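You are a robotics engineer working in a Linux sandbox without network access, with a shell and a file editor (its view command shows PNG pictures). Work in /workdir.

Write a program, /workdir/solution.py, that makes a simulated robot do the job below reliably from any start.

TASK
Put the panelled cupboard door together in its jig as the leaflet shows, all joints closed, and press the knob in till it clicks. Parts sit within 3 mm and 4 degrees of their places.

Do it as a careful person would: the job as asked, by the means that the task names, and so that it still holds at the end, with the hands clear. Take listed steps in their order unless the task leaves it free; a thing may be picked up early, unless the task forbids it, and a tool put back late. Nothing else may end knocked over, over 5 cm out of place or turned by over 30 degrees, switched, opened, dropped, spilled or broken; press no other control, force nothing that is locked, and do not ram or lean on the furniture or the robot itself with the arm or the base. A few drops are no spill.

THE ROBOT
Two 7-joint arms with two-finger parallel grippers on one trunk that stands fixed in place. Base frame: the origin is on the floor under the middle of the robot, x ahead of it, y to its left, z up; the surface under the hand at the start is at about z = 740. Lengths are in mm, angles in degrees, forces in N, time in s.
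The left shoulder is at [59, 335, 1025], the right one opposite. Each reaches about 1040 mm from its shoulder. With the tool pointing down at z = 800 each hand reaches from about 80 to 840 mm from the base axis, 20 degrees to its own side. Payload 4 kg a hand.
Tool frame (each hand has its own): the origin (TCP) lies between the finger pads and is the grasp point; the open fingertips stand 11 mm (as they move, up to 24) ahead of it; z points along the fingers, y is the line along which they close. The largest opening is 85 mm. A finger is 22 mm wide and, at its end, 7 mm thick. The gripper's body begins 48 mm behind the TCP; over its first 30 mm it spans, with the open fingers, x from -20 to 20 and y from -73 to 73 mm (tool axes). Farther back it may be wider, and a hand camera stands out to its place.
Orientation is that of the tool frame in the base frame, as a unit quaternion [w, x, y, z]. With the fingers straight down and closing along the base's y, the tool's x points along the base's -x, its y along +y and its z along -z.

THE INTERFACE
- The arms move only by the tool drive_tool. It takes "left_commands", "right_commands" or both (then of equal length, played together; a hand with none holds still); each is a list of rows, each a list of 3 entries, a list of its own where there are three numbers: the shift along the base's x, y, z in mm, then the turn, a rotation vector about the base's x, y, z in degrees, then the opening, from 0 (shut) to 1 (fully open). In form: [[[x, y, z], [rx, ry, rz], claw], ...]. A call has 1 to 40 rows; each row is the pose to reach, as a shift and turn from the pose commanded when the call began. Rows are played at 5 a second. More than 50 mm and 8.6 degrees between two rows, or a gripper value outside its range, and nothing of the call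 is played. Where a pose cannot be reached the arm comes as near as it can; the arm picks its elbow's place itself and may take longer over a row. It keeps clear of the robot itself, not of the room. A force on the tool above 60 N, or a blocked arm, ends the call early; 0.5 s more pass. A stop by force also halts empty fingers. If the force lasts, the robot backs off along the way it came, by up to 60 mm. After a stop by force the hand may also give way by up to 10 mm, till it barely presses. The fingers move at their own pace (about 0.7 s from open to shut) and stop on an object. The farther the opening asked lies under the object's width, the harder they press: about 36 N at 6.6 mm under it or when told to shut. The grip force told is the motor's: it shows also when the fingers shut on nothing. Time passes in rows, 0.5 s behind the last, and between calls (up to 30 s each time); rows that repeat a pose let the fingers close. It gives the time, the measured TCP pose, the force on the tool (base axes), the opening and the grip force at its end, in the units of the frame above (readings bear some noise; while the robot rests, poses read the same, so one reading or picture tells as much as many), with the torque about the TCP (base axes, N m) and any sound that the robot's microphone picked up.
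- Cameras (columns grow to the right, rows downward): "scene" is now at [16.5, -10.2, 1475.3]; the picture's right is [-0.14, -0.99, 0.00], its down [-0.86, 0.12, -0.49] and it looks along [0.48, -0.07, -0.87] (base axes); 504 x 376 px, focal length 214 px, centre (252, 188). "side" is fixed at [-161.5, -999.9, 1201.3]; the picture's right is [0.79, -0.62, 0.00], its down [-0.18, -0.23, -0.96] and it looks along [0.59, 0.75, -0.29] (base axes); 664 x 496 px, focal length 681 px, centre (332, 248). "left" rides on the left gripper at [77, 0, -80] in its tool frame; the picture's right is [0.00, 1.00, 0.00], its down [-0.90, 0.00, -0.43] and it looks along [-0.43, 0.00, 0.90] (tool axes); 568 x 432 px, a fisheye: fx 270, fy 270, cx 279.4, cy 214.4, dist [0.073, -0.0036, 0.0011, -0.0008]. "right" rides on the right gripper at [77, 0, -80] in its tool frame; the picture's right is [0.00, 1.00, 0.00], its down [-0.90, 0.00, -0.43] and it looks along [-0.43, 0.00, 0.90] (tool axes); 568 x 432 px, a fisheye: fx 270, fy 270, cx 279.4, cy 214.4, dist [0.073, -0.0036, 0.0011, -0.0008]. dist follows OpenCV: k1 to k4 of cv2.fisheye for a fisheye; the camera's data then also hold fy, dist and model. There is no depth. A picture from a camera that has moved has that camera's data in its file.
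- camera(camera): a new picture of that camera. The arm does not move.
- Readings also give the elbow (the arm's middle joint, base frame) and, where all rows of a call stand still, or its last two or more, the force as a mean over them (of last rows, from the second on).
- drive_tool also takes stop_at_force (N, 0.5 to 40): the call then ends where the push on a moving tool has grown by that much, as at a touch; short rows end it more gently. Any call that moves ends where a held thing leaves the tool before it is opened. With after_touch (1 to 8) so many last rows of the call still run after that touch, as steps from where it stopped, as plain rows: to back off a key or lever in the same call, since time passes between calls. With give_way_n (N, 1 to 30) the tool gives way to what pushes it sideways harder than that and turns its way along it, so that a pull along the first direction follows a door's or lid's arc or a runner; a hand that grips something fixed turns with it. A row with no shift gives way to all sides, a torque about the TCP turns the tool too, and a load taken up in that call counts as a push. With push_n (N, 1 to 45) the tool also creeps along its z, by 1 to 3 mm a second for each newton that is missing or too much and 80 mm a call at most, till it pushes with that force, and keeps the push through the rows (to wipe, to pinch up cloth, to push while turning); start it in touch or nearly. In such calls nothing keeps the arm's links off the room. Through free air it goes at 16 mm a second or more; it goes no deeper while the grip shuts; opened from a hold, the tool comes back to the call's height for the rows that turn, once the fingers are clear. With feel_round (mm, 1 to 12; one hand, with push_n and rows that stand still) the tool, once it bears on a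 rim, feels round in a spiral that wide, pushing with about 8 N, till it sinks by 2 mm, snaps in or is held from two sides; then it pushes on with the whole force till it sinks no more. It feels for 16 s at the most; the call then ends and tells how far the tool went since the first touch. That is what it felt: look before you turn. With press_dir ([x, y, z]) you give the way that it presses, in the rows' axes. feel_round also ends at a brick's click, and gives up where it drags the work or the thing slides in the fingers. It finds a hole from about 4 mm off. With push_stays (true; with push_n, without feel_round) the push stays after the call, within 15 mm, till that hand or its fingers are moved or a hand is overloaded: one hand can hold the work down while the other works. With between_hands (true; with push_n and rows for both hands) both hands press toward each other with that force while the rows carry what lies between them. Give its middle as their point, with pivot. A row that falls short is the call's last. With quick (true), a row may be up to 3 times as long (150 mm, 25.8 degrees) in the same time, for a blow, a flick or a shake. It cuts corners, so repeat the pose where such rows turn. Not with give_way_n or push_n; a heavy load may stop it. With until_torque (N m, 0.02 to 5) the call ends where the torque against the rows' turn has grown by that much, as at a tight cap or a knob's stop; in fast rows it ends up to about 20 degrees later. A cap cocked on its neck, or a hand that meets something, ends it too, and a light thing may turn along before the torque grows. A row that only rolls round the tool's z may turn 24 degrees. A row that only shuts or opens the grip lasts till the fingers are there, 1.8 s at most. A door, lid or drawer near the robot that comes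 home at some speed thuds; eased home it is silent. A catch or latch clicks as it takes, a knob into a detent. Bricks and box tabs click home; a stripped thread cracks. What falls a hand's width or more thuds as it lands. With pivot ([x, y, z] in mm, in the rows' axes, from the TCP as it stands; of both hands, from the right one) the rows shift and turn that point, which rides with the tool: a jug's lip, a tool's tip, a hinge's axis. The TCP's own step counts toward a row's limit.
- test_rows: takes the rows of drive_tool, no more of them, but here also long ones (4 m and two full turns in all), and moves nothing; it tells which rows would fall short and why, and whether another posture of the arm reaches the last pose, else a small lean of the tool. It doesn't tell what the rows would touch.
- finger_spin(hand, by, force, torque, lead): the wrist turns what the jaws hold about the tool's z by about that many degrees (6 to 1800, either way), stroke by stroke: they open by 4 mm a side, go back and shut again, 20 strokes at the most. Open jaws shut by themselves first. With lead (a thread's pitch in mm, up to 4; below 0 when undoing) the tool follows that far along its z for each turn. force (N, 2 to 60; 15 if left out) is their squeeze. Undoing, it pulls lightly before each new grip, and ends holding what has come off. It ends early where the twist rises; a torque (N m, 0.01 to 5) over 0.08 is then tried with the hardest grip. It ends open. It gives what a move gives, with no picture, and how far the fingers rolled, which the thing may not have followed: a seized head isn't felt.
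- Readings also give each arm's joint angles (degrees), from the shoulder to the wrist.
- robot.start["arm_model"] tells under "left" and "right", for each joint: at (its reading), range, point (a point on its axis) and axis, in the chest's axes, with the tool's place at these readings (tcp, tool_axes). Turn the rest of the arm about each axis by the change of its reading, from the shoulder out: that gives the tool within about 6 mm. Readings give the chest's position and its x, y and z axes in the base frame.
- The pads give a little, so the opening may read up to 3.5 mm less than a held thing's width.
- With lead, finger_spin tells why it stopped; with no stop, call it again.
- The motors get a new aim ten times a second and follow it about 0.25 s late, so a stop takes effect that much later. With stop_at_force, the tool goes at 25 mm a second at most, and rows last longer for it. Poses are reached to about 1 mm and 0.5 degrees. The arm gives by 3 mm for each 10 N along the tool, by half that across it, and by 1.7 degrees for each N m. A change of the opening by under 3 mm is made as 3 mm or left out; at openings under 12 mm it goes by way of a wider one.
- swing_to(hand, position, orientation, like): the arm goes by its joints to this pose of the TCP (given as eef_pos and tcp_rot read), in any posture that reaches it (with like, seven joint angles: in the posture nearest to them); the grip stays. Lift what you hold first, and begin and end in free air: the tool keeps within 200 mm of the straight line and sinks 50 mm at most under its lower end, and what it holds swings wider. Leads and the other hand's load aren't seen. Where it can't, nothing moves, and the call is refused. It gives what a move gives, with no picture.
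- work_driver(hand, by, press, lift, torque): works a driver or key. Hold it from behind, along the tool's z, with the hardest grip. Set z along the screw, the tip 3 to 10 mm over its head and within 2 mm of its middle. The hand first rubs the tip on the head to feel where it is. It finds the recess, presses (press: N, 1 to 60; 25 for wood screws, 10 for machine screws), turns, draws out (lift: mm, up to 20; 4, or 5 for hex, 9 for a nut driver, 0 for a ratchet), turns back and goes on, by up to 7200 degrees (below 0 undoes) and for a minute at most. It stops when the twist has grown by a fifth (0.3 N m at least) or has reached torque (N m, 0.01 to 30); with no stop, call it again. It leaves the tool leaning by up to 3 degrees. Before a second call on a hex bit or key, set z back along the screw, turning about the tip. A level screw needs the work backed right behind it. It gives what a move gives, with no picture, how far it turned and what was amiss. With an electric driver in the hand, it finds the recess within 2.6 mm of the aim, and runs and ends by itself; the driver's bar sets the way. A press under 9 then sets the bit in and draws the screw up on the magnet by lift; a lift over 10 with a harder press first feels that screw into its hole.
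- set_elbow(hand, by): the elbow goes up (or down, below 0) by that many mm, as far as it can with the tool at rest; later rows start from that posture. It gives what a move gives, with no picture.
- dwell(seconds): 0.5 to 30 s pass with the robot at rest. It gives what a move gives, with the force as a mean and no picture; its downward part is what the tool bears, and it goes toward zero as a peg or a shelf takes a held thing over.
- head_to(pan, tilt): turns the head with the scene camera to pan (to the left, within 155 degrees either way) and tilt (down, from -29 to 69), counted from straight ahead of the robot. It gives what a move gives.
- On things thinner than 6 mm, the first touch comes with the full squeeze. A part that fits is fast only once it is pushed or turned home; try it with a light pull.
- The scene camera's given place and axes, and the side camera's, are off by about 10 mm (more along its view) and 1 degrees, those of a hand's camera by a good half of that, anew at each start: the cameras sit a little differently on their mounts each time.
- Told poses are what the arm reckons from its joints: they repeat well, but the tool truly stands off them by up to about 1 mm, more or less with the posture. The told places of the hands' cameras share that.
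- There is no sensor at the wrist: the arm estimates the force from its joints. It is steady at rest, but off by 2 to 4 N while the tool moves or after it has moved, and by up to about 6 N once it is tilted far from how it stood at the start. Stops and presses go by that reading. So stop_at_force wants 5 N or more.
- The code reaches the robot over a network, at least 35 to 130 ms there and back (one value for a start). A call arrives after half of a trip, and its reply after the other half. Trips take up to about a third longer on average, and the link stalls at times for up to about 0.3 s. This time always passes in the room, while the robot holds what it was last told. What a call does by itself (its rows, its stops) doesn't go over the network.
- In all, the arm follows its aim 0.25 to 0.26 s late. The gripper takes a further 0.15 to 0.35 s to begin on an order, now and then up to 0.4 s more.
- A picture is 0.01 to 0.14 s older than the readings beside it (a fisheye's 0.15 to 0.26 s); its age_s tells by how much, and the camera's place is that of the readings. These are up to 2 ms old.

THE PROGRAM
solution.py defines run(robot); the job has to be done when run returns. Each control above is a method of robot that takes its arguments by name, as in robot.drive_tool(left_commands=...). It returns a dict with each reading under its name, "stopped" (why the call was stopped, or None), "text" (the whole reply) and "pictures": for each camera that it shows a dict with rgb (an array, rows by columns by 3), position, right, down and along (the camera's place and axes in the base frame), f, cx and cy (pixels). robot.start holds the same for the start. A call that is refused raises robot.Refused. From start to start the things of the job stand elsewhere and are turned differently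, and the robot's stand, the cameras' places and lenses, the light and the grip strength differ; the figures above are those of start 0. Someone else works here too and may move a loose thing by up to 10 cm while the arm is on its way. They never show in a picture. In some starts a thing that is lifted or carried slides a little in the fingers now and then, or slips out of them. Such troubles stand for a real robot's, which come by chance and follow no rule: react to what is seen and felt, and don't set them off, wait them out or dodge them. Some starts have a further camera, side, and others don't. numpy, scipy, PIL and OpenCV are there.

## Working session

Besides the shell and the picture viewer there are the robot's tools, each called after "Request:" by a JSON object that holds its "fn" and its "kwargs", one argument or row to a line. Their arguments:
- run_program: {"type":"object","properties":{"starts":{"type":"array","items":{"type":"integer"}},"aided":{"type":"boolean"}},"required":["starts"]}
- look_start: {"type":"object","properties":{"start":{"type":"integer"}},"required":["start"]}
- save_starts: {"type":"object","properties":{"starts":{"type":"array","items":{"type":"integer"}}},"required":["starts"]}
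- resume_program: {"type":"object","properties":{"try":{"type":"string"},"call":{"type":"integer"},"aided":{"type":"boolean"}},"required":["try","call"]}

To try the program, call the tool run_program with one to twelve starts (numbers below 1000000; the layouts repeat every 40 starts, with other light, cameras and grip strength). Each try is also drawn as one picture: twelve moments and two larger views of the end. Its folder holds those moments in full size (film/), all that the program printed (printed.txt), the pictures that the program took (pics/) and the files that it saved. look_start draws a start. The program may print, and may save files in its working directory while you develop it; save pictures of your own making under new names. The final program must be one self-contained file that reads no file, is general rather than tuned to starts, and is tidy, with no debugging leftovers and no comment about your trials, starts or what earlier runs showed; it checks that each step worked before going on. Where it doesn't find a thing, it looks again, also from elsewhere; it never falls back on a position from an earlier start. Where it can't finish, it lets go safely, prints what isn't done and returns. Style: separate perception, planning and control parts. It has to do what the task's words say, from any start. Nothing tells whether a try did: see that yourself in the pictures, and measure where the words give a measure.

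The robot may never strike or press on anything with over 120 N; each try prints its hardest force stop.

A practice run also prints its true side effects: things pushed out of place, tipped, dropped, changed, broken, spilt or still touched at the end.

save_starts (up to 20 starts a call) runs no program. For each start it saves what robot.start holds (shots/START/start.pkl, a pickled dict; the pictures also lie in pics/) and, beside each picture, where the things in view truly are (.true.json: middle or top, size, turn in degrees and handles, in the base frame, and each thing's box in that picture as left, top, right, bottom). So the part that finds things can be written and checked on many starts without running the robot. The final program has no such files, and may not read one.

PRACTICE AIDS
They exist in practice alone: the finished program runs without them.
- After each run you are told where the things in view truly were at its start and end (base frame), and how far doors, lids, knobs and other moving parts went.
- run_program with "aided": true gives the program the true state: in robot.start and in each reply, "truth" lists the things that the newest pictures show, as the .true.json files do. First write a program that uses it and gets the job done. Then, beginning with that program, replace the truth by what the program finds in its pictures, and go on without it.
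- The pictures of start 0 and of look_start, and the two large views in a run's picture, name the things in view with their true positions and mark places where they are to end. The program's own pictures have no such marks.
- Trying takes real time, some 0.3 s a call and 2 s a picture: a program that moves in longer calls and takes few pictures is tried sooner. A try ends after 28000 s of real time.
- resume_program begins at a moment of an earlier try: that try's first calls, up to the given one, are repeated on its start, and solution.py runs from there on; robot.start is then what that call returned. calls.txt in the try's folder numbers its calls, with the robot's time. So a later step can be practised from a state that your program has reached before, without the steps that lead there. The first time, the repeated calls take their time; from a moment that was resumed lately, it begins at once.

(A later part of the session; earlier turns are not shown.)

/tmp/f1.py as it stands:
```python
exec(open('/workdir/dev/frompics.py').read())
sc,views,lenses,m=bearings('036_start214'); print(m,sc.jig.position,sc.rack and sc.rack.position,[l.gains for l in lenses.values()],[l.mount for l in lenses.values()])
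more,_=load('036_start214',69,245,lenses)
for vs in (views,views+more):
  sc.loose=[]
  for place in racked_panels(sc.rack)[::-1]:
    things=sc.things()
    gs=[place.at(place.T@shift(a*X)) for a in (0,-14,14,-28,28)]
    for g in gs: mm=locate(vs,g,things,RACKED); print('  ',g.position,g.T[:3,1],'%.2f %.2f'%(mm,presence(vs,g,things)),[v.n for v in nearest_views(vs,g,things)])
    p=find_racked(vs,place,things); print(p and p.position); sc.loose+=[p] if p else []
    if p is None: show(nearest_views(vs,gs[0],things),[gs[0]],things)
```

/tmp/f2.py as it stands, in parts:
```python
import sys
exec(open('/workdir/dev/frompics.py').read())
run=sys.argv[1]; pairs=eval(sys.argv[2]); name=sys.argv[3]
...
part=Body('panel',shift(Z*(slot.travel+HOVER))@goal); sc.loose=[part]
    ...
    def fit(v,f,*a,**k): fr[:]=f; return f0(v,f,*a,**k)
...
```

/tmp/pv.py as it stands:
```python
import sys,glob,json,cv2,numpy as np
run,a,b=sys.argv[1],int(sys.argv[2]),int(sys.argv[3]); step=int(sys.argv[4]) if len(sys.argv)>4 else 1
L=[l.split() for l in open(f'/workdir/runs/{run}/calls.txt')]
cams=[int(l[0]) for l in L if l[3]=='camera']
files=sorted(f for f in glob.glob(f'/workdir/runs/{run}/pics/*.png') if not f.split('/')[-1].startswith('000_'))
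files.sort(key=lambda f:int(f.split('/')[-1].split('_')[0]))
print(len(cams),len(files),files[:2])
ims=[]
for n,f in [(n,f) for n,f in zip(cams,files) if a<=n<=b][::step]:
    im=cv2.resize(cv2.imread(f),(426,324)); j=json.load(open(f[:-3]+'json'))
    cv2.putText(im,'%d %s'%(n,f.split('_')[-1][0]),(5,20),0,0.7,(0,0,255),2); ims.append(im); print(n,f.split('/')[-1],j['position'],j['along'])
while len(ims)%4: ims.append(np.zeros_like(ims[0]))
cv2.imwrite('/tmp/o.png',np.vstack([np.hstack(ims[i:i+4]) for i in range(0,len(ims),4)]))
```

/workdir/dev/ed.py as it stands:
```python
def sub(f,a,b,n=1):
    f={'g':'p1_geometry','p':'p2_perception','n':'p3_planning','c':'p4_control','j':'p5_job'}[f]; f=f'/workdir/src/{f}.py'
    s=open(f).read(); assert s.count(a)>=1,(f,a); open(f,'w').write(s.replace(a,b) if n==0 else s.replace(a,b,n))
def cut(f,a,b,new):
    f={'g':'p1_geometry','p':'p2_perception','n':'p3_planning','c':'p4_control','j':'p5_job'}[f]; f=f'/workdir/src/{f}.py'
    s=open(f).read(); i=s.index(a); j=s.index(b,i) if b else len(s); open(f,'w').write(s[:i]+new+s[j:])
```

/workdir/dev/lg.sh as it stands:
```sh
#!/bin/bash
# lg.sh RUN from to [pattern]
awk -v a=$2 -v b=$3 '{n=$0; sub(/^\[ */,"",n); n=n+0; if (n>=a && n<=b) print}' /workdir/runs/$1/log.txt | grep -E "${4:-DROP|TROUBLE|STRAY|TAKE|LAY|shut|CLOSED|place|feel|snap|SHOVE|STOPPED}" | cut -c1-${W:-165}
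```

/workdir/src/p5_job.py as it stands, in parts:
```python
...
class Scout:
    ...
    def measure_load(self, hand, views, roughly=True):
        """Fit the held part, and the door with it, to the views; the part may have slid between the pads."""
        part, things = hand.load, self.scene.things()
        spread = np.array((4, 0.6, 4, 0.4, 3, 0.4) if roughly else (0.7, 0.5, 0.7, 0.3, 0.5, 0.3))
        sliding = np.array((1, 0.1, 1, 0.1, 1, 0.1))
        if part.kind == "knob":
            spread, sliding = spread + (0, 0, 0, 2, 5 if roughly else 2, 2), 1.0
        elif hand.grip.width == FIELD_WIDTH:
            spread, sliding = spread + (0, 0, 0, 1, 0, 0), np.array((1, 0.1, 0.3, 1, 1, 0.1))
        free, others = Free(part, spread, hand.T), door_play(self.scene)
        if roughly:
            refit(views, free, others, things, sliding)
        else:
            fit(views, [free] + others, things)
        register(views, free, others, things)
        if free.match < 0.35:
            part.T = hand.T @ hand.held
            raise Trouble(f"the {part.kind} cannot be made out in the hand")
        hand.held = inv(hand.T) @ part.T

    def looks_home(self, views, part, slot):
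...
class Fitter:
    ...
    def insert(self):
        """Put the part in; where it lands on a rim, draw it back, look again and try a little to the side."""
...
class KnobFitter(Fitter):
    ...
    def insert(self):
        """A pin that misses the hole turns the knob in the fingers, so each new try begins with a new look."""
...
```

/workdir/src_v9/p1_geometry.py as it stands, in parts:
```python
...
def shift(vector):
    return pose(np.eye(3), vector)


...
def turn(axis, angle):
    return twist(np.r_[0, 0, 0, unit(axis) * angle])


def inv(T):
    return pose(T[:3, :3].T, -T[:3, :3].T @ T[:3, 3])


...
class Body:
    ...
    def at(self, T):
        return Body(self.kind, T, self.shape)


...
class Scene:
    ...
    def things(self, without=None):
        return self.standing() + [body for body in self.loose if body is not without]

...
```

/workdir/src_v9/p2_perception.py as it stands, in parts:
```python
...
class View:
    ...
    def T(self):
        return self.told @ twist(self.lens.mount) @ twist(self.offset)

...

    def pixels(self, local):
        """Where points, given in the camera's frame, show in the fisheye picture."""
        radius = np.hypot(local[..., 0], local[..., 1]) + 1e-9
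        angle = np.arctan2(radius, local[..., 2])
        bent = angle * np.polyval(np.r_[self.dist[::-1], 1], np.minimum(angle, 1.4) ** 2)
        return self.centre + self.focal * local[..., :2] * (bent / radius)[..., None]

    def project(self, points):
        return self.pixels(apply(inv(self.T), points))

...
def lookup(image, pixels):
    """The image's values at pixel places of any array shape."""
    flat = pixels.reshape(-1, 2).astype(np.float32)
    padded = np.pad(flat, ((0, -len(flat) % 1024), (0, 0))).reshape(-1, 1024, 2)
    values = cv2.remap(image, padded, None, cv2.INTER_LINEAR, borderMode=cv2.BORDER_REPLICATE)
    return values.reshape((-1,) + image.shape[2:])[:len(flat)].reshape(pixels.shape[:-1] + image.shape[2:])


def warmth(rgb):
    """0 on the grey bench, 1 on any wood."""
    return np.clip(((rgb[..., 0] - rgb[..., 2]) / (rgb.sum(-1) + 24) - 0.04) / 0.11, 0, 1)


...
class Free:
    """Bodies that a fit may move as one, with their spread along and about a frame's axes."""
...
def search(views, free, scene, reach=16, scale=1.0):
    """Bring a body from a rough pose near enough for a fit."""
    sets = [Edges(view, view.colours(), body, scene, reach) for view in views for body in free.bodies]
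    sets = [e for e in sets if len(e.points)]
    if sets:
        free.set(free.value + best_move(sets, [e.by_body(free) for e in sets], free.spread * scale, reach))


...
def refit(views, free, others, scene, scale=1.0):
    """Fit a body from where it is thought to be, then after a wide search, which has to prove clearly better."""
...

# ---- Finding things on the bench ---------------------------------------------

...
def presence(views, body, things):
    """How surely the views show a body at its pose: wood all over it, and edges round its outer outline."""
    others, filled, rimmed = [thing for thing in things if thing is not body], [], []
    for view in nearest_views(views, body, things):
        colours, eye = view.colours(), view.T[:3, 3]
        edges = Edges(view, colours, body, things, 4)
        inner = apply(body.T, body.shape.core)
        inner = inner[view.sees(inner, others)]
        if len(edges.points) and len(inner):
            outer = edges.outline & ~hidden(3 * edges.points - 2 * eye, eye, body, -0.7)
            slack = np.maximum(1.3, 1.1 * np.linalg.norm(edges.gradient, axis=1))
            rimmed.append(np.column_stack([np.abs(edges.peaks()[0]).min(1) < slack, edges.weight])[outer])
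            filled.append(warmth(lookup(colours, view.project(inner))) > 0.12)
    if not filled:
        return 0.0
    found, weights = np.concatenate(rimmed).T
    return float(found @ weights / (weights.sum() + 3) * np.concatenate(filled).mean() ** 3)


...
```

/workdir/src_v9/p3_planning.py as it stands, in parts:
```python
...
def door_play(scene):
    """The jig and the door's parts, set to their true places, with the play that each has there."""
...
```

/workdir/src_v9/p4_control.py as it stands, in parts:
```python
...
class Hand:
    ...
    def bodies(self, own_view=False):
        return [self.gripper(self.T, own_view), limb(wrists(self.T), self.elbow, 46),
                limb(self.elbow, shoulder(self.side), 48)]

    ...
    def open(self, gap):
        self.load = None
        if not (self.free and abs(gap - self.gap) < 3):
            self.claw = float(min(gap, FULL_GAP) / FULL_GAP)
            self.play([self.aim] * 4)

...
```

View /tmp/o.png

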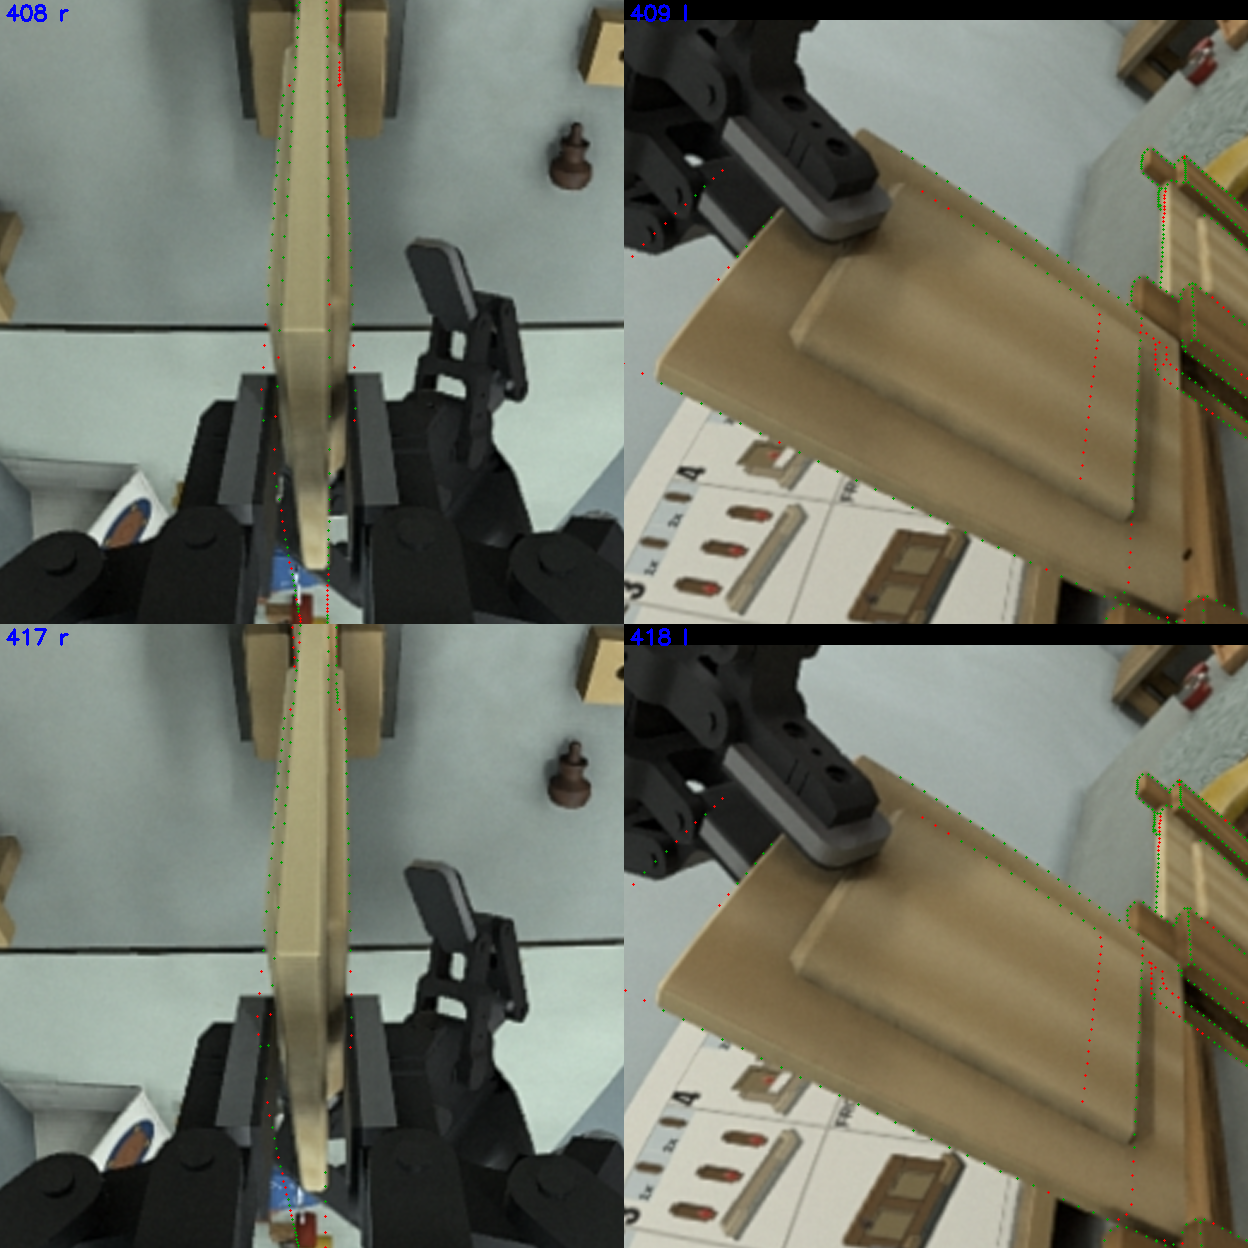

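```bash
cd /workdir; python - <<'EOF'
import glob,re,numpy as np
rows=[]
for f in sorted(glob.glob('/workdir/runs/0[23]*/log.txt')):
    kind=None
    for l in open(f):
        if ' TAKE ' in l: kind=l.split('TAKE ')[1].split(' [')[0]
        m=re.search(r'load (\d) moved\(tool\) \[(.*?)\] \[(.*?)\] match (\S+) (\S+)',l)
        if m: rows.append((f.split('/')[-2],l[:6],kind,np.array(m.group(2).split(),float),np.array(m.group(3).split(),float),float(m.group(4)),float(m.group(5))))
print(len(rows))
for r in sorted(rows,key=lambda r:-np.linalg.norm(r[3]))[:22]: print(*r)
for k in ('panel','rail','stile','knob'):
    a=np.array([r[5:] for r in rows if r[2] and r[2].endswith(k)]); print(k,len(a),np.percentile(a,[1,5,25,50,75],axis=0).T.round(2).tolist())
EOF
python /tmp/f2.py 036_start229 "[(351,352),(360,361),(364,365),(373,374)]" "left panel" "right panel" | grep -v nominal; python /tmp/pv.py 036_start229 335 412 | cut -c1-90
```

```text
1370
035_start178 [448]  middle rail [-8.56 -0.52  9.33] [-0.18 -0.04  0.44] 0.89 0.86
029_start126 [494]  panel [-2.23 -0.39 12.15] [ 0.32  1.16 -0.31] 0.62 0.62
028_start108 [476]  panel [ 0.15  0.59 11.25] [ 0.11 -1.2  -0.17] 0.85 0.87
029_start129 [633]  panel [-3.49 -0.1  -8.96] [0.17 2.59 0.07] 0.65 0.6
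028_start74 [402]  panel [ 2.71 -0.15  7.71] [-0.03  0.07  0.14] 0.94 0.94
035_start183 [269]  end rail [6.27 0.36 5.08] [-0.23  2.93 -0.25] 0.9 0.89
035_start183 [813]  panel [0.48 0.19 7.8 ] [ 0.   -0.28 -0.11] 0.83 0.82
021_start60 [311]  panel [0.63 0.34 7.71] [ 0.1  -0.07  0.12] 0.82 0.81
021_start54 [434]  panel [ 2.26 -0.21  6.99] [0.11 0.28 0.03] 0.85 0.83
022_start72 [754]  panel [-4.11  0.1  -6.06] [-1.09  1.18  0.04] 0.47 0.44
022_start71 [744]  panel [ 0.33 -0.46  7.1 ] [-0.59  0.06  0.15] 0.81 0.81
028_start77 [277]  end rail [ 3.42 -0.12  6.22] [ 0.07 -6.38 -0.17] 0.97 0.97
028_start77 [363]  panel [ 1.76 -0.26  6.76] [ 0.05 -0.88 -0.01] 0.92 0.91
022_start66 [146]  plain stile [ 6.46  0.02 -1.07] [-0.22  0.25  0.08] 0.9 0.92
035_start176 [702]  panel [2.66 0.93 5.76] [-1.7   5.73  0.23] 0.74 0.73
022_start71 [568]  end rail [ 5.45 -0.15  3.2 ] [-0.18 -2.07 -0.41] 0.96 0.96
029_start129 [290]  end rail [2.2  1.02 5.83] [0.06 1.48 0.03] 0.97 0.98
028_start84 [255]  middle rail [2.45 0.76 5.7 ] [ 0.05 -6.17  0.01] 0.89 0.91
029_start146 [197]  end rail [ 1.74 -0.33  5.94] [0.15 2.24 0.03] 0.93 0.89
029_start129 [608]  panel [-5.99  0.41 -0.41] [-0.53 -7.23 -0.3 ] 0.41 0.38
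021_start54 [475]  panel [ 2.15 -0.13  5.6 ] [-0.25 -0.02 -0.08] 0.72 0.74
022_start64 [639]  drilled stile [ 1.37 -0.06  5.76] [ 0.33 -0.29  0.08] 0.91 0.92
panel 347 [[0.44, 0.49, 0.78, 0.84, 0.88], [0.41, 0.51, 0.79, 0.85, 0.89]]
rail 384 [[0.74, 0.81, 0.89, 0.94, 0.97], [0.67, 0.75, 0.88, 0.95, 0.98]]
stile 486 [[0.67, 0.82, 0.92, 0.95, 0.97], [0.7, 0.81, 0.91, 0.95, 0.98]]
knob 153 [[0.58, 0.68, 0.77, 0.82, 0.87], [0.62, 0.7, 0.77, 0.83, 0.88]]
0.9089753204067591 [618.5    9.66 740.  ] [array([-1.03, -0.05, -7.13,  0.23, -0.35, -0.08]), array([-0.57,  6.22, -4.86, -0.14, -0.58, -0.51])]
305 305 ['/workdir/runs/036_start229/pics/005_left.png', '/workdir/runs/036_start229/pics/
344 388_right.png [617.6, -154.0, 1103.5] [0.0007, 0.6058, -0.7956]
350 394_left.png [520.1, 43.0, 1016.5] [0.5711, -0.464, -0.6771]
353 397_right.png [617.7, -153.9, 1085.3] [-0.0046, 0.6124, -0.7905]
354 398_left.png [520.0, 43.1, 1016.4] [0.5711, -0.4639, -0.6772]
362 407_right.png [618.0, -152.7, 1086.3] [-0.0056, 0.6048, -0.7963]
363 408_left.png [520.0, 43.2, 1016.4] [0.5711, -0.4639, -0.6772]
366 411_right.png [617.9, -143.5, 1094.7] [-0.0033, 0.5216, -0.8532]
367 412_left.png [520.0, 43.1, 1016.4] [0.5711, -0.464, -0.6772]
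375 420_right.png [618.5, -144.9, 1094.2] [-0.0115, 0.5223, -0.8526]
376 421_left.png [522.0, 43.8, 1017.7] [0.5727, -0.463, -0.6765]
379 424_right.png [618.7, -143.1, 1096.5] [-0.0129, 0.5143, -0.8575]
380 425_left.png [522.5, 44.2, 1017.7] [0.5731, -0.4624, -0.6765]
389 435_right.png [617.9, -143.9, 1096.3] [0.0031, 0.5149, -0.8573]
390 436_left.png [519.5, 45.1, 1018.4] [0.5798, -0.4651, -0.6691]
393 439_right.png [620.3, -147.1, 1095.0] [-0.0055, 0.5322, -0.8466]
394 440_left.png [519.6, 44.9, 1018.2] [0.5793, -0.4649, -0.6697]
397 443_right.png [617.7, -146.9, 1094.5] [0.0004, 0.5341, -0.8455]
398 444_left.png [519.7, 45.2, 1018.1] [0.5791, -0.4645, -0.67]Traceback (most recent call last):
  File "/tmp/f2.py", line 10, in <module>
    r,=load(run,a,a,lenses,14)[0]; l,=load(run,b,b,lenses,85)[0]
    ^^
ValueError: not enough values to unpack (expected 1, got 0)
```

```bash
cd /workdir; python /tmp/f2.py 036_start229 "[(353,354),(362,363),(366,367),(375,376),(379,380)]" "right panel" | grep -v nominal; sed -n 336,412p runs/036_start229/calls.txt | awk '{printf "%s %s %s; ", $1,$2,substr($4,1,2)}'; cp /tmp/o.png /tmp/o_b.png; python /tmp/pv.py 036_start229 344 420 >/dev/null; python -c "
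import cv2; a=cv2.imread('/tmp/o.png'); cv2.imwrite('/tmp/o.png',cv2.resize(a,None,fx=0.8,fy=0.8,interpolation=cv2.INTER_AREA))"
```

```text
0.9089753204067591 [618.5    9.66 740.  ] [array([-1.03, -0.05, -7.13,  0.23, -0.35, -0.08]), array([-0.57,  6.22, -4.86, -0.14, -0.58, -0.51])]
353 panel-seat [  0.62  -0.76 138.91] [0.4  0.34 0.29] foot [  0.25  -0.34 138.91] match 0.59 [0.84, 0.89, 0.88, 0.73, 0.0] cam [-0.49 -0.75 -0.37  0.26 -0.12 -0.24] [-0.07  0.43  0.15 -0.2  -0.06  0.08]
362 panel-seat [  0.87   1.23 140.17] [5.71 0.3  0.35] foot [  0.54   7.2  140.47] match 0.61 [0.84, 0.91, 0.9, 0.85, 0.0] cam [-0.74 -0.77 -0.37  0.23 -0.13 -0.19] [-0.08  0.37  0.13 -0.2  -0.06  0.06]
366 panel-seat [  1.19  -0.79 139.15] [-0.06  0.05  0.4 ] foot [  1.14  -0.85 139.15] match 0.59 [0.81, 0.93, 0.93, 0.8, 0.0] cam [-0.86 -0.8  -0.44  0.27 -0.13 -0.18] [ 0.04  0.38  0.15 -0.21 -0.07  0.08]
the panel cannot be made out in the hand
375 panel-seat [  0.59  -2.01 138.72] [-0.01  0.44  0.78] foot [  0.13  -2.02 138.72] match 0.28 [0.75, 0.89, 0.94, 0.04, 0.0] cam [-1.08 -0.85 -0.14  0.21 -0.09 -0.08] [ 0.11  0.5   0.18 -0.17 -0.07  0.11]
379 panel-seat [ -0.27  -2.22 139.58] [-1.16  0.21  0.18] foot [ -0.49  -3.44 139.6 ] match 0.39 [0.77, 0.83, 0.92, 0.02, 0.0] cam [-1.5  -0.96 -0.22  0.26 -0.05 -0.07] [ 0.11  0.58 -0.06 -0.15 -0.08  0.1 ]
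336 552.8 dr; 337 554.5 dr; 338 555.4 dr; 339 556.9 sw; 340 558.5 sw; 341 558.5 te; 342 559.5 dr; 343 560.6 dw; 344 560.7 ca; 345 562.4 sw; 346 565.6 sw; 347 565.7 te; 348 566.5 dr; 349 567.6 dw; 350 567.7 ca; 351 569.5 dr; 352 570.6 dw; 353 570.7 ca; 354 570.8 ca; 355 572.3 dr; 356 573.1 dr; 357 575.4 dr; 358 577.3 dr; 359 578.3 dr; 360 579.1 dr; 361 580.2 dw; 362 580.3 ca; 363 580.4 ca; 364 582.4 dr; 365 583.5 dw; 366 583.6 ca; 367 583.7 ca; 368 585.2 dr; 369 587.5 dr; 370 594.4 dr; 371 596.2 dr; 372 597.0 dr; 373 597.8 dr; 374 598.9 dw; 375 599.0 ca; 376 599.1 ca; 377 601.1 dr; 378 602.2 dw; 379 602.3 ca; 380 602.4 ca; 381 604.0 dr; 382 604.8 dr; 383 612.1 dr; 384 613.8 dr; 385 615.4 dr; 386 616.2 dr; 387 617.0 dr; 388 618.1 dw; 389 618.2 ca; 390 618.3 ca; 391 620.5 dr; 392 621.6 dw; 393 621.6 ca; 394 621.8 ca; 395 623.3 dr; 396 624.4 dw; 397 624.5 ca; 398 624.6 ca; 399 633.3 dr; 400 635.1 dr; 401 636.3 dr; 402 637.1 dr; 403 637.3 te; 404 638.1 dr; 405 642.1 sw; 406 646.2 sw; 407 650.2 sw; 408 654.3 sw; 409 654.4 te; 410 655.2 dr; 411 659.3 sw; 412 663.5 sw; 
```

View /tmp/o.png

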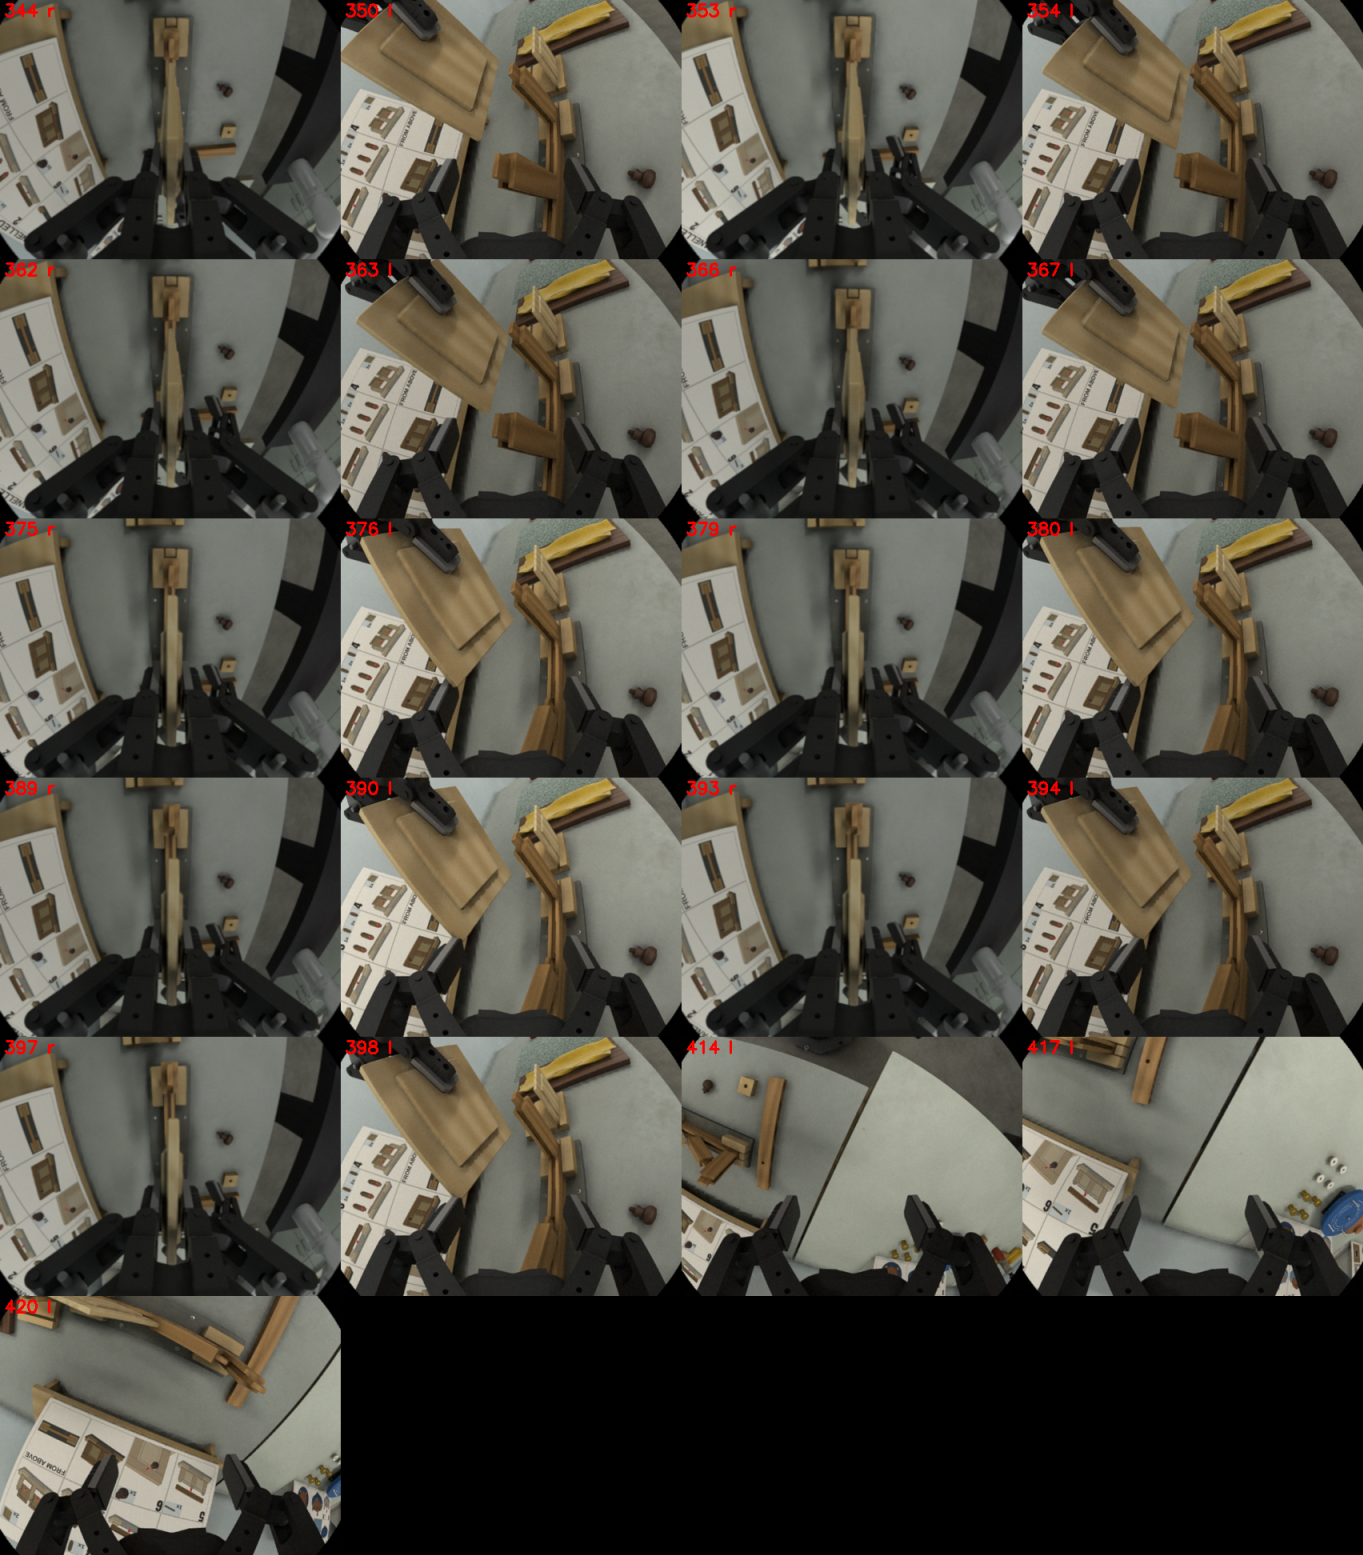

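View /tmp/o_b.png

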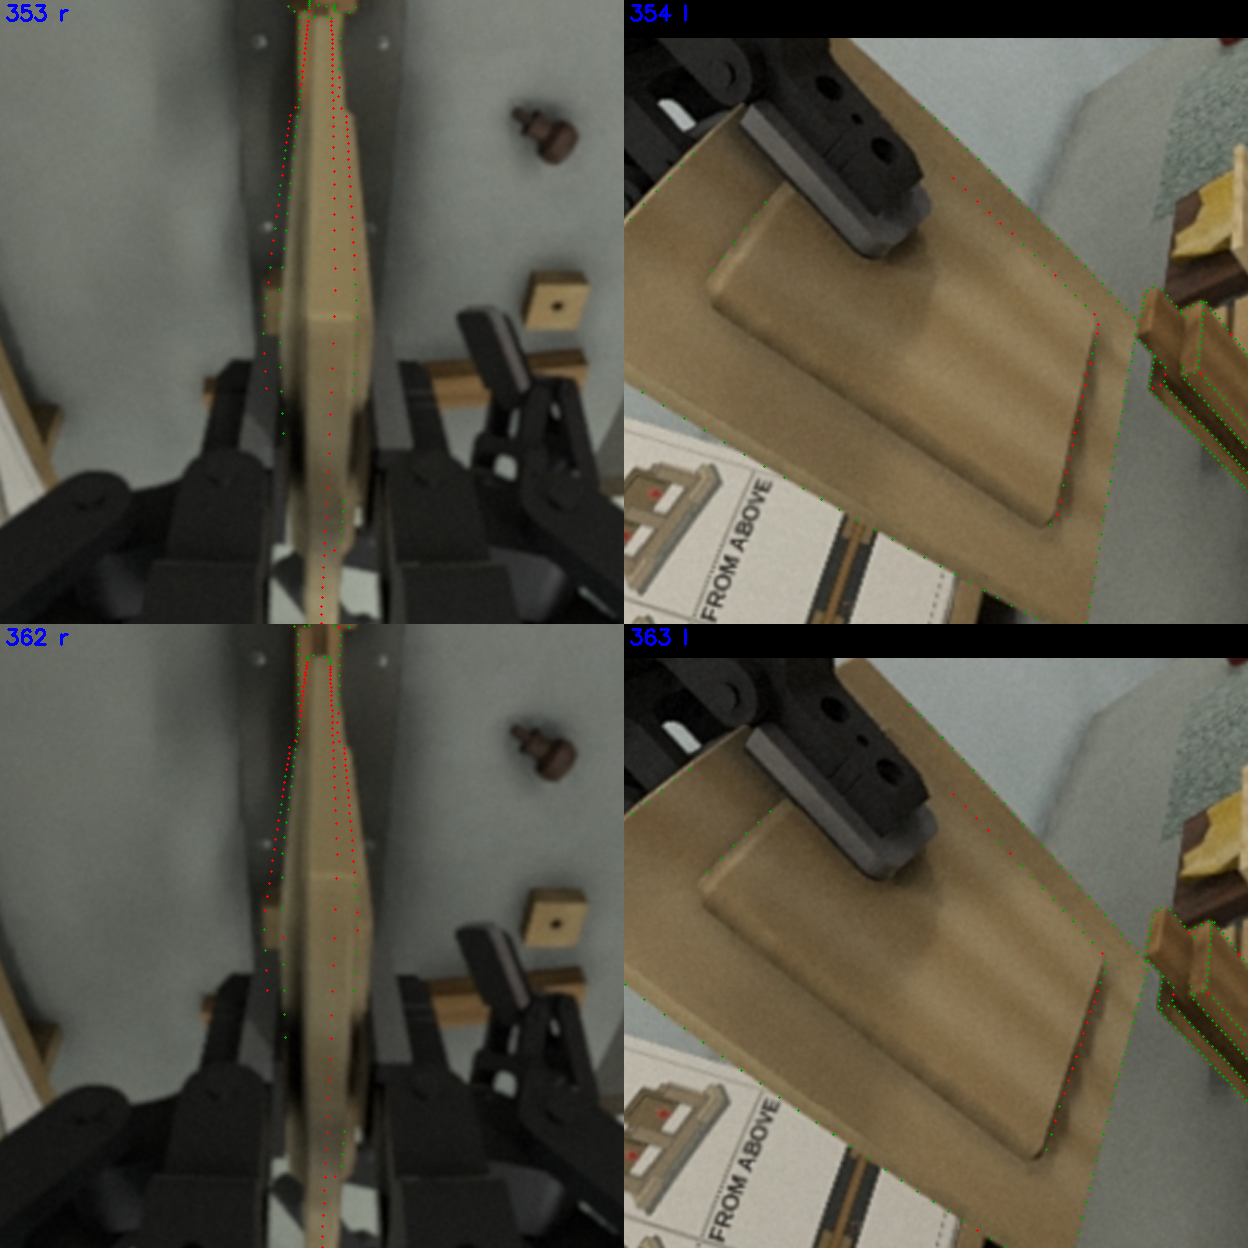

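```bash
cd /workdir; python - <<'EOF'
import glob,re,numpy as np,collections
tot=collections.Counter()
for f in sorted(glob.glob('/workdir/runs/0[23]*/log.txt')):
    cur=None
    for l in list(open(f))+['[9] INSTALL x 0']:
        if ' INSTALL ' in l:
            if cur and cur[1] and cur[0]!='knob':
                tot[cur[0].split()[-1]]+=1
                if len(cur[1])>2: print(f.split('/')[-2],cur[2],cur[0],[round(x) if x>9 else x for x in cur[1]][:16])
            cur=(' '.join(l.split('INSTALL ')[1].split()[:-1]),[],l[:6])
        m=re.search(r'  short (\S+)',l)
        if m and cur: cur[1].append(float(m.group(1)))
print(tot)
EOF
W=200 dev/lg.sh 028_start108 470 492 "load|feel|short|looks"
```

```text
020_start42 [108]  bottom stile [11, 11, 11, 23, 23, 23, 25, 25, 25, 25, 25, 25, 25, 25, 25, 15]
020_start44 [119]  bottom stile [23, 23, 23, 23, 23, 23, 25, 25, 25, -0.02, -0.02]
021_start48 [566]  left panel [115, 104, 104, 134, 134, 134, 134, 134, 134, 133, 133, 133, 133, 133, 133, 134]
021_start48 [691]  left panel [115, 105, 105, 133, 133, 133, 133, 133, 133, 133, 133, 133, 133, 133, 133, 133]
021_start48 [814]  left panel [115, 100, 100, 115, 115, 115, 115, 115, 115, 115, 115, 115, 134, 134, 134, 115]
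022_start65 [110]  bottom stile [23, 23, 23, 22, 22, 22, 24, 24, 24, 21, 21, 21, 22, 22, 22, 23]
022_start65 [274]  bottom stile [23, 23, 23, -0.05, -0.05]
022_start69 [203]  bottom stile [23, 23, 23, 0.3, 0.2]
022_start70 [356]  right panel [134, 134, 134, -0.09, -0.29]
022_start71 [715]  left panel [4.54, 4.54, 4.54, -0.08, -0.18]
022_start72 [690]  left panel [40, 40, 40, 37, 37, 37, 37, 37, 37, 43, 43, 43, 42, 42, 42, 40]
028_start74 [ 94]  bottom stile [24, 24, 24, 0.03, 0.03]
028_start77 [417]  top stile [3.27, 3.17, 3.17, 2.85, 2.75, 2.75, 1.97, 1.87]
028_start85 [417]  left panel [16, 16, 16, 16, 15, 15, 16, 14, 14, 16, 16, 16, 16, 15, 15, 16]
029_start121 [148]  bottom stile [23, 23, 23, 23, 23, 23, 23, 23, 23, 0.25, 0.05]
029_start126 [432]  right panel [35, 34, 34, 41, 40, 40, 16, 16, 16, 131, 131, 131, 131, 131, 131, 16]
029_start139 [ 94]  bottom stile [22, 22, 22, 0.05, -0.05]
029_start142 [637]  right panel [133, 133, 133, 138, 138, 138, 136, 136, 136, 136, 136, 136, 133, 133, 133, 121]
035_start163 [352]  right rail [5.55, 5.55, 5.55, -0.67, -1.17]
035_start176 [681]  left panel [132, 132, 132, -0.43, -0.53]
Counter({'rail': 191, 'panel': 113, 'stile': 112})
[476]   load 2 moved(tool) [ 0.15  0.59 11.25] [ 0.11 -1.2  -0.17] match 0.85 0.87 209 err [0.27 0.23 0.24] cam [0.3, 0.6] rest [0.85, 0.95, 0.93, 0.95, 0.92, 0.85]
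[480]   load 2 moved(tool) [-0.1   0.2  -0.02] [ 0.06  0.19 -0.03] match 0.85 0.81 218 err [0.26 0.23 0.23] cam [0.2, 0.6] rest [0.87, 0.93, 0.92, 0.88, 0.94, 0.77]
[482]   feel right (8,) True went [   0.4    0.2 -136.7] left [-0.63 -0.05 -6.45] F [-2.1 -0.7  0.8]
[482]   short 0.45
[483]   feel right (18,) False went [ 0.5 -0.1 -0.1] left [-1.13  0.05 -9.35] F [-4.4 -2.7 13.7]
[483]   short 0.35
[488]   looks_home True [-0.17 -0.11  0.29 -0.11 -0.24  0.25] 0.82 174
```

```bash
cd /workdir; cat > /tmp/e3.py <<'EOF'
import sys; sys.path.insert(0,'/workdir/dev')
from ed import *
# burnt-out pixels
sub('p','''    def pixels(self, local):''','''    def burnt(self, pixels):
        """Which places of the picture are too bright to show their true colour."""
        return lookup(self.raw, pixels).max(-1) > 246

    def pixels(self, local):''')
sub('p','''            filled.append(warmth(lookup(colours, view.project(inner))) > 0.12)
    if not filled:
        return 0.0
    found, weights = np.concatenate(rimmed).T
    return float(found @ weights / (weights.sum() + 3) * np.concatenate(filled).mean() ** 3)
''','''            pixels = view.project(inner)
            warm = warmth(lookup(colours, pixels)) > 0.12
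            filled.append(warm[warm | ~view.burnt(pixels)])
    if not filled:
        return 0.0
    (found, weights), filled = np.concatenate(rimmed).T, np.concatenate(filled)
    return float(found @ weights / (weights.sum() + 3) * (filled.sum() / (len(filled) + 1e-9)) ** 3)
''')
sub('p','''# ---- Finding things on the bench ---''','''SLIDES = [shift(15 * turn(Y, angle)[:3, 0]) for angle in range(0, 360, 45)] + [turn(Y, angle) for angle in (-24, -12, 12, 24)]


def far_slide(views, part, tool, spread, sliding, things):
    """The best fit of a held part among the poses to which it may have slid a long way between the pads."""
    frees = [Free(part.at(tool @ slide @ inv(tool) @ part.T), spread, tool) for slide in SLIDES]
    for free in frees:
        search(views, free, things, 24, sliding)
        fit(views, [free], things)
    return max(frees, key=lambda free: free.match + free.proof)


# ---- Finding things on the bench ---''')
sub('j','''        free, others = Free(part, spread, hand.T), door_play(self.scene)
        if roughly:
            refit(views, free, others, things, sliding)
        else:
''','''        free, others = Free(part, spread, hand.T), door_play(self.scene)
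        if roughly:
            refit(views, free, others, things, sliding)
            if min(free.match, free.proof) < 0.8 and part.kind != "knob":
                slid = far_slide(views, part.at(hand.T @ hand.held), hand.T, spread, sliding, self.scene.things(part))
                if slid.match + slid.proof > free.match + free.proof + 0.1:
                    part.T = slid.bodies[0].T
                    free = Free(part, spread, hand.T)
                fit(views, [free] + others, things)
        else:
''')
EOF
python /tmp/e3.py; python dev/build.py; python /tmp/f1.py | grep -v "^   " ; time python /tmp/f2.py 036_start232 "[(408,409),(417,418),(465,466)]" "left panel" "right panel" | grep -v nominal;  python /tmp/f2.py 036_start229 "[(353,354),(362,363),(366,367),(375,376),(379,380)]" "right panel" | grep -v nominal
```

```text
3091 lines
0.9137438241392866 [668.27  10.53 740.  ] [ 697.89 -264.41  740.  ] [array([0.95, 0.97, 1.08], dtype=float32), array([0.98, 0.97, 1.06], dtype=float32)] [array([ 4.22, -9.84,  6.2 ,  0.  ,  0.26, -0.37]), array([ 0.16,  1.75,  8.76, -0.41, -0.37,  0.64])]
[ 733.03 -264.39  808.47]
None
[ 733.03 -264.75  808.52]
[ 662.99 -264.49  808.5 ]
0.935624633377541 [619.03   9.37 740.  ] [array([-0.85,  5.39, -3.24, -0.19,  0.33, -0.29]), array([ 3.37, -1.69, -0.28, -0.25, -0.19,  0.26])]
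408 panel-seat [ -0.51   0.28 114.8 ] [-0.55 -0.34  0.18] foot [ -0.15  -0.3  114.81] match 0.92 [0.95, 0.91, 0.97, 0.87, 0.94, 0.74] cam [-0.93  0.19 -0.11 -0.05  0.03 -0.14] [ 0.17 -0.22 -0.83 -0.07  0.06  0.02]
417 panel-seat [ -0.72  -0.31 113.9 ] [-0.22  0.8  -0.5 ] foot [ -1.56  -0.54 113.91] match 0.88 [0.94, 0.9, 0.95, 0.91, 0.92, 0.74] cam [-0.75  0.15  0.03 -0.03  0.01 -0.18] [ 0.17 -0.22 -1.04 -0.07  0.05  0.07]
465 panel-seat [ -0.81  -0.13 121.94] [-0.67 -0.1   0.08] foot [ -0.7   -0.83 121.94] match 0.89 [0.94, 0.95, 0.95, 0.9, 0.9, 0.74] cam [-0.44  0.14  0.09 -0.02 -0.01 -0.2 ] [ 0.19 -0.35 -0.83 -0.08  0.06  0.08]
0.9089753204067591 [618.5    9.66 740.  ] [array([-1.03, -0.05, -7.13,  0.23, -0.35, -0.08]), array([-0.57,  6.22, -4.86, -0.14, -0.58, -0.51])]
353 panel-seat [  0.65  -0.8  138.86] [0.39 0.32 0.3 ] foot [  0.32  -0.39 138.86] match 0.58 [0.85, 0.89, 0.88, 0.72, 0.0] cam [-0.48 -0.73 -0.38  0.26 -0.12 -0.24] [-0.07  0.42  0.21 -0.2  -0.05  0.08]
362 panel-seat [  0.87   1.22 140.15] [5.7  0.27 0.36] foot [  0.57   7.17 140.45] match 0.61 [0.84, 0.91, 0.91, 0.85, 0.0] cam [-0.73 -0.75 -0.37  0.23 -0.13 -0.19] [-0.08  0.35  0.15 -0.2  -0.05  0.06]
366 panel-seat [  1.18  -0.77 139.16] [-0.06  0.05  0.39] foot [  1.13  -0.84 139.16] match 0.59 [0.81, 0.92, 0.92, 0.81, 0.0] cam [-0.85 -0.8  -0.43  0.26 -0.14 -0.17] [ 0.03  0.39  0.13 -0.21 -0.07  0.08]
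375 panel-seat [ -0.36   7.7  144.86] [29.35  1.02  0.95] foot [ -1.63  37.11 152.58] match 0.73 [0.75, 0.89, 0.94, 0.03, 0.0] cam [-1.05 -0.95 -0.44  0.17 -0.09 -0.1 ] [ 0.23  0.75  0.09 -0.14 -0.09  0.09]
379 panel-seat [  0.58   7.65 145.88] [28.92  1.41  0.7 ] foot [ -1.02  36.65 153.38] match 0.71 [0.77, 0.76, 0.86, 0.03, 0.0] cam [-0.47 -0.75 -0.32  0.25 -0.18 -0.2 ] [ 0.14  0.4   0.56 -0.17 -0.04  0.09]
real	0m14.241s
user	0m18.520s
sys	0m0.401s
```

```bash
cd /workdir; cat > /tmp/e4.py <<'EOF'
import sys; sys.path.insert(0,'/workdir/dev')
from ed import *
cut('p','SLIDES = [','def far_slide','''SLIDES = ([shift(15 * turn(Y, angle)[:3, 2]) for angle in range(0, 360, 45)]
          + [shift(28 * turn(Y, angle)[:3, 2]) for angle in (-35, 0, 35)] + [turn(Y, angle) for angle in (-24, -12, 12, 24)])


''')
EOF
python /tmp/e4.py; python dev/build.py; sed -i 's/if p is None: show/if p is None and vs is views: show/' /tmp/f1.py; python /tmp/f1.py
```

```text
3092 lines
0.9137438241392866 [668.27  10.53 740.  ] [ 697.89 -264.41  740.  ] [array([0.95, 0.97, 1.08], dtype=float32), array([0.98, 0.97, 1.06], dtype=float32)] [array([ 4.22, -9.84,  6.2 ,  0.  ,  0.26, -0.37]), array([ 0.16,  1.75,  8.76, -0.41, -0.37,  0.64])]
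   [ 733.03 -264.39  808.47] [0. 0. 1.] 0.64 0.82 [20, 23, 73, 68, 53, 49]
   [ 732.89 -263.97  808.47] [0. 0. 1.] 0.61 0.83 [20, 23, 73, 68, 53, 49]
   [ 732.73 -264.49  808.44] [0. 0. 1.] 0.63 0.83 [20, 23, 73, 68, 53, 49]
   [ 733.57 -242.81  808.46] [-0.01 -0.    1.  ] 0.38 0.40 [20, 23, 73, 49, 68, 43]
   [ 732.45 -290.85  808.45] [-0.  0.  1.] 0.45 0.38 [20, 23, 73, 26, 53, 68]
[ 733.03 -264.39  808.47]
   [ 662.38 -263.2   808.44] [-0. -0.  1.] 0.59 0.65 [20, 73, 23, 26, 68, 43]
   [ 661.59 -252.76  808.45] [-0.02 -0.    1.  ] 0.46 0.51 [20, 23, 73, 68, 26, 43]
   [ 662.6  -265.98  808.45] [0. 0. 1.] 0.56 0.60 [20, 73, 23, 26, 68, 43]
   [ 661.86 -242.87  808.47] [-0.01 -0.    1.  ] 0.41 0.43 [20, 23, 73, 68, 43, 49]
   [ 661.34 -295.8   808.47] [-0.02 -0.    1.  ] 0.39 0.31 [20, 73, 23, 26, 68, 29]
None
   [ 732.84 -264.67  808.53] [ 0. -0.  1.] 0.67 0.79 [227, 207, 200, 215, 197, 20]
   [ 732.96 -249.29  808.5 ] [-0. -0.  1.] 0.46 0.47 [207, 227, 200, 215, 197, 20]
   [ 733.09 -281.    808.5 ] [-0. -0.  1.] 0.48 0.47 [227, 200, 207, 215, 197, 142]
   [ 732.94 -239.36  808.5 ] [ 0. -0.  1.] 0.43 0.37 [207, 227, 200, 215, 197, 20]
   [ 733.06 -285.76  808.5 ] [-0. -0.  1.] 0.46 0.46 [227, 200, 215, 207, 197, 142]
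[ 733.03 -264.75  808.52]
   [ 662.99 -264.48  808.5 ] [0. 0. 1.] 0.69 0.69 [207, 227, 106, 187, 197, 103]
   [ 663.14 -247.34  808.48] [-0. -0.  1.] 0.38 0.38 [207, 227, 106, 20, 187, 103]
   [ 665.37 -281.24  808.48] [ 0.06 -0.    1.  ] 0.52 0.56 [207, 227, 200, 106, 87, 197]
   [ 663.23 -246.79  808.48] [-0. -0.  1.] 0.39 0.39 [207, 227, 106, 20, 187, 103]
   [ 665.38 -289.24  808.48] [0.06 0.   1.  ] 0.46 0.37 [227, 207, 200, 87, 106, 91]
[ 662.99 -264.49  808.5 ]
```

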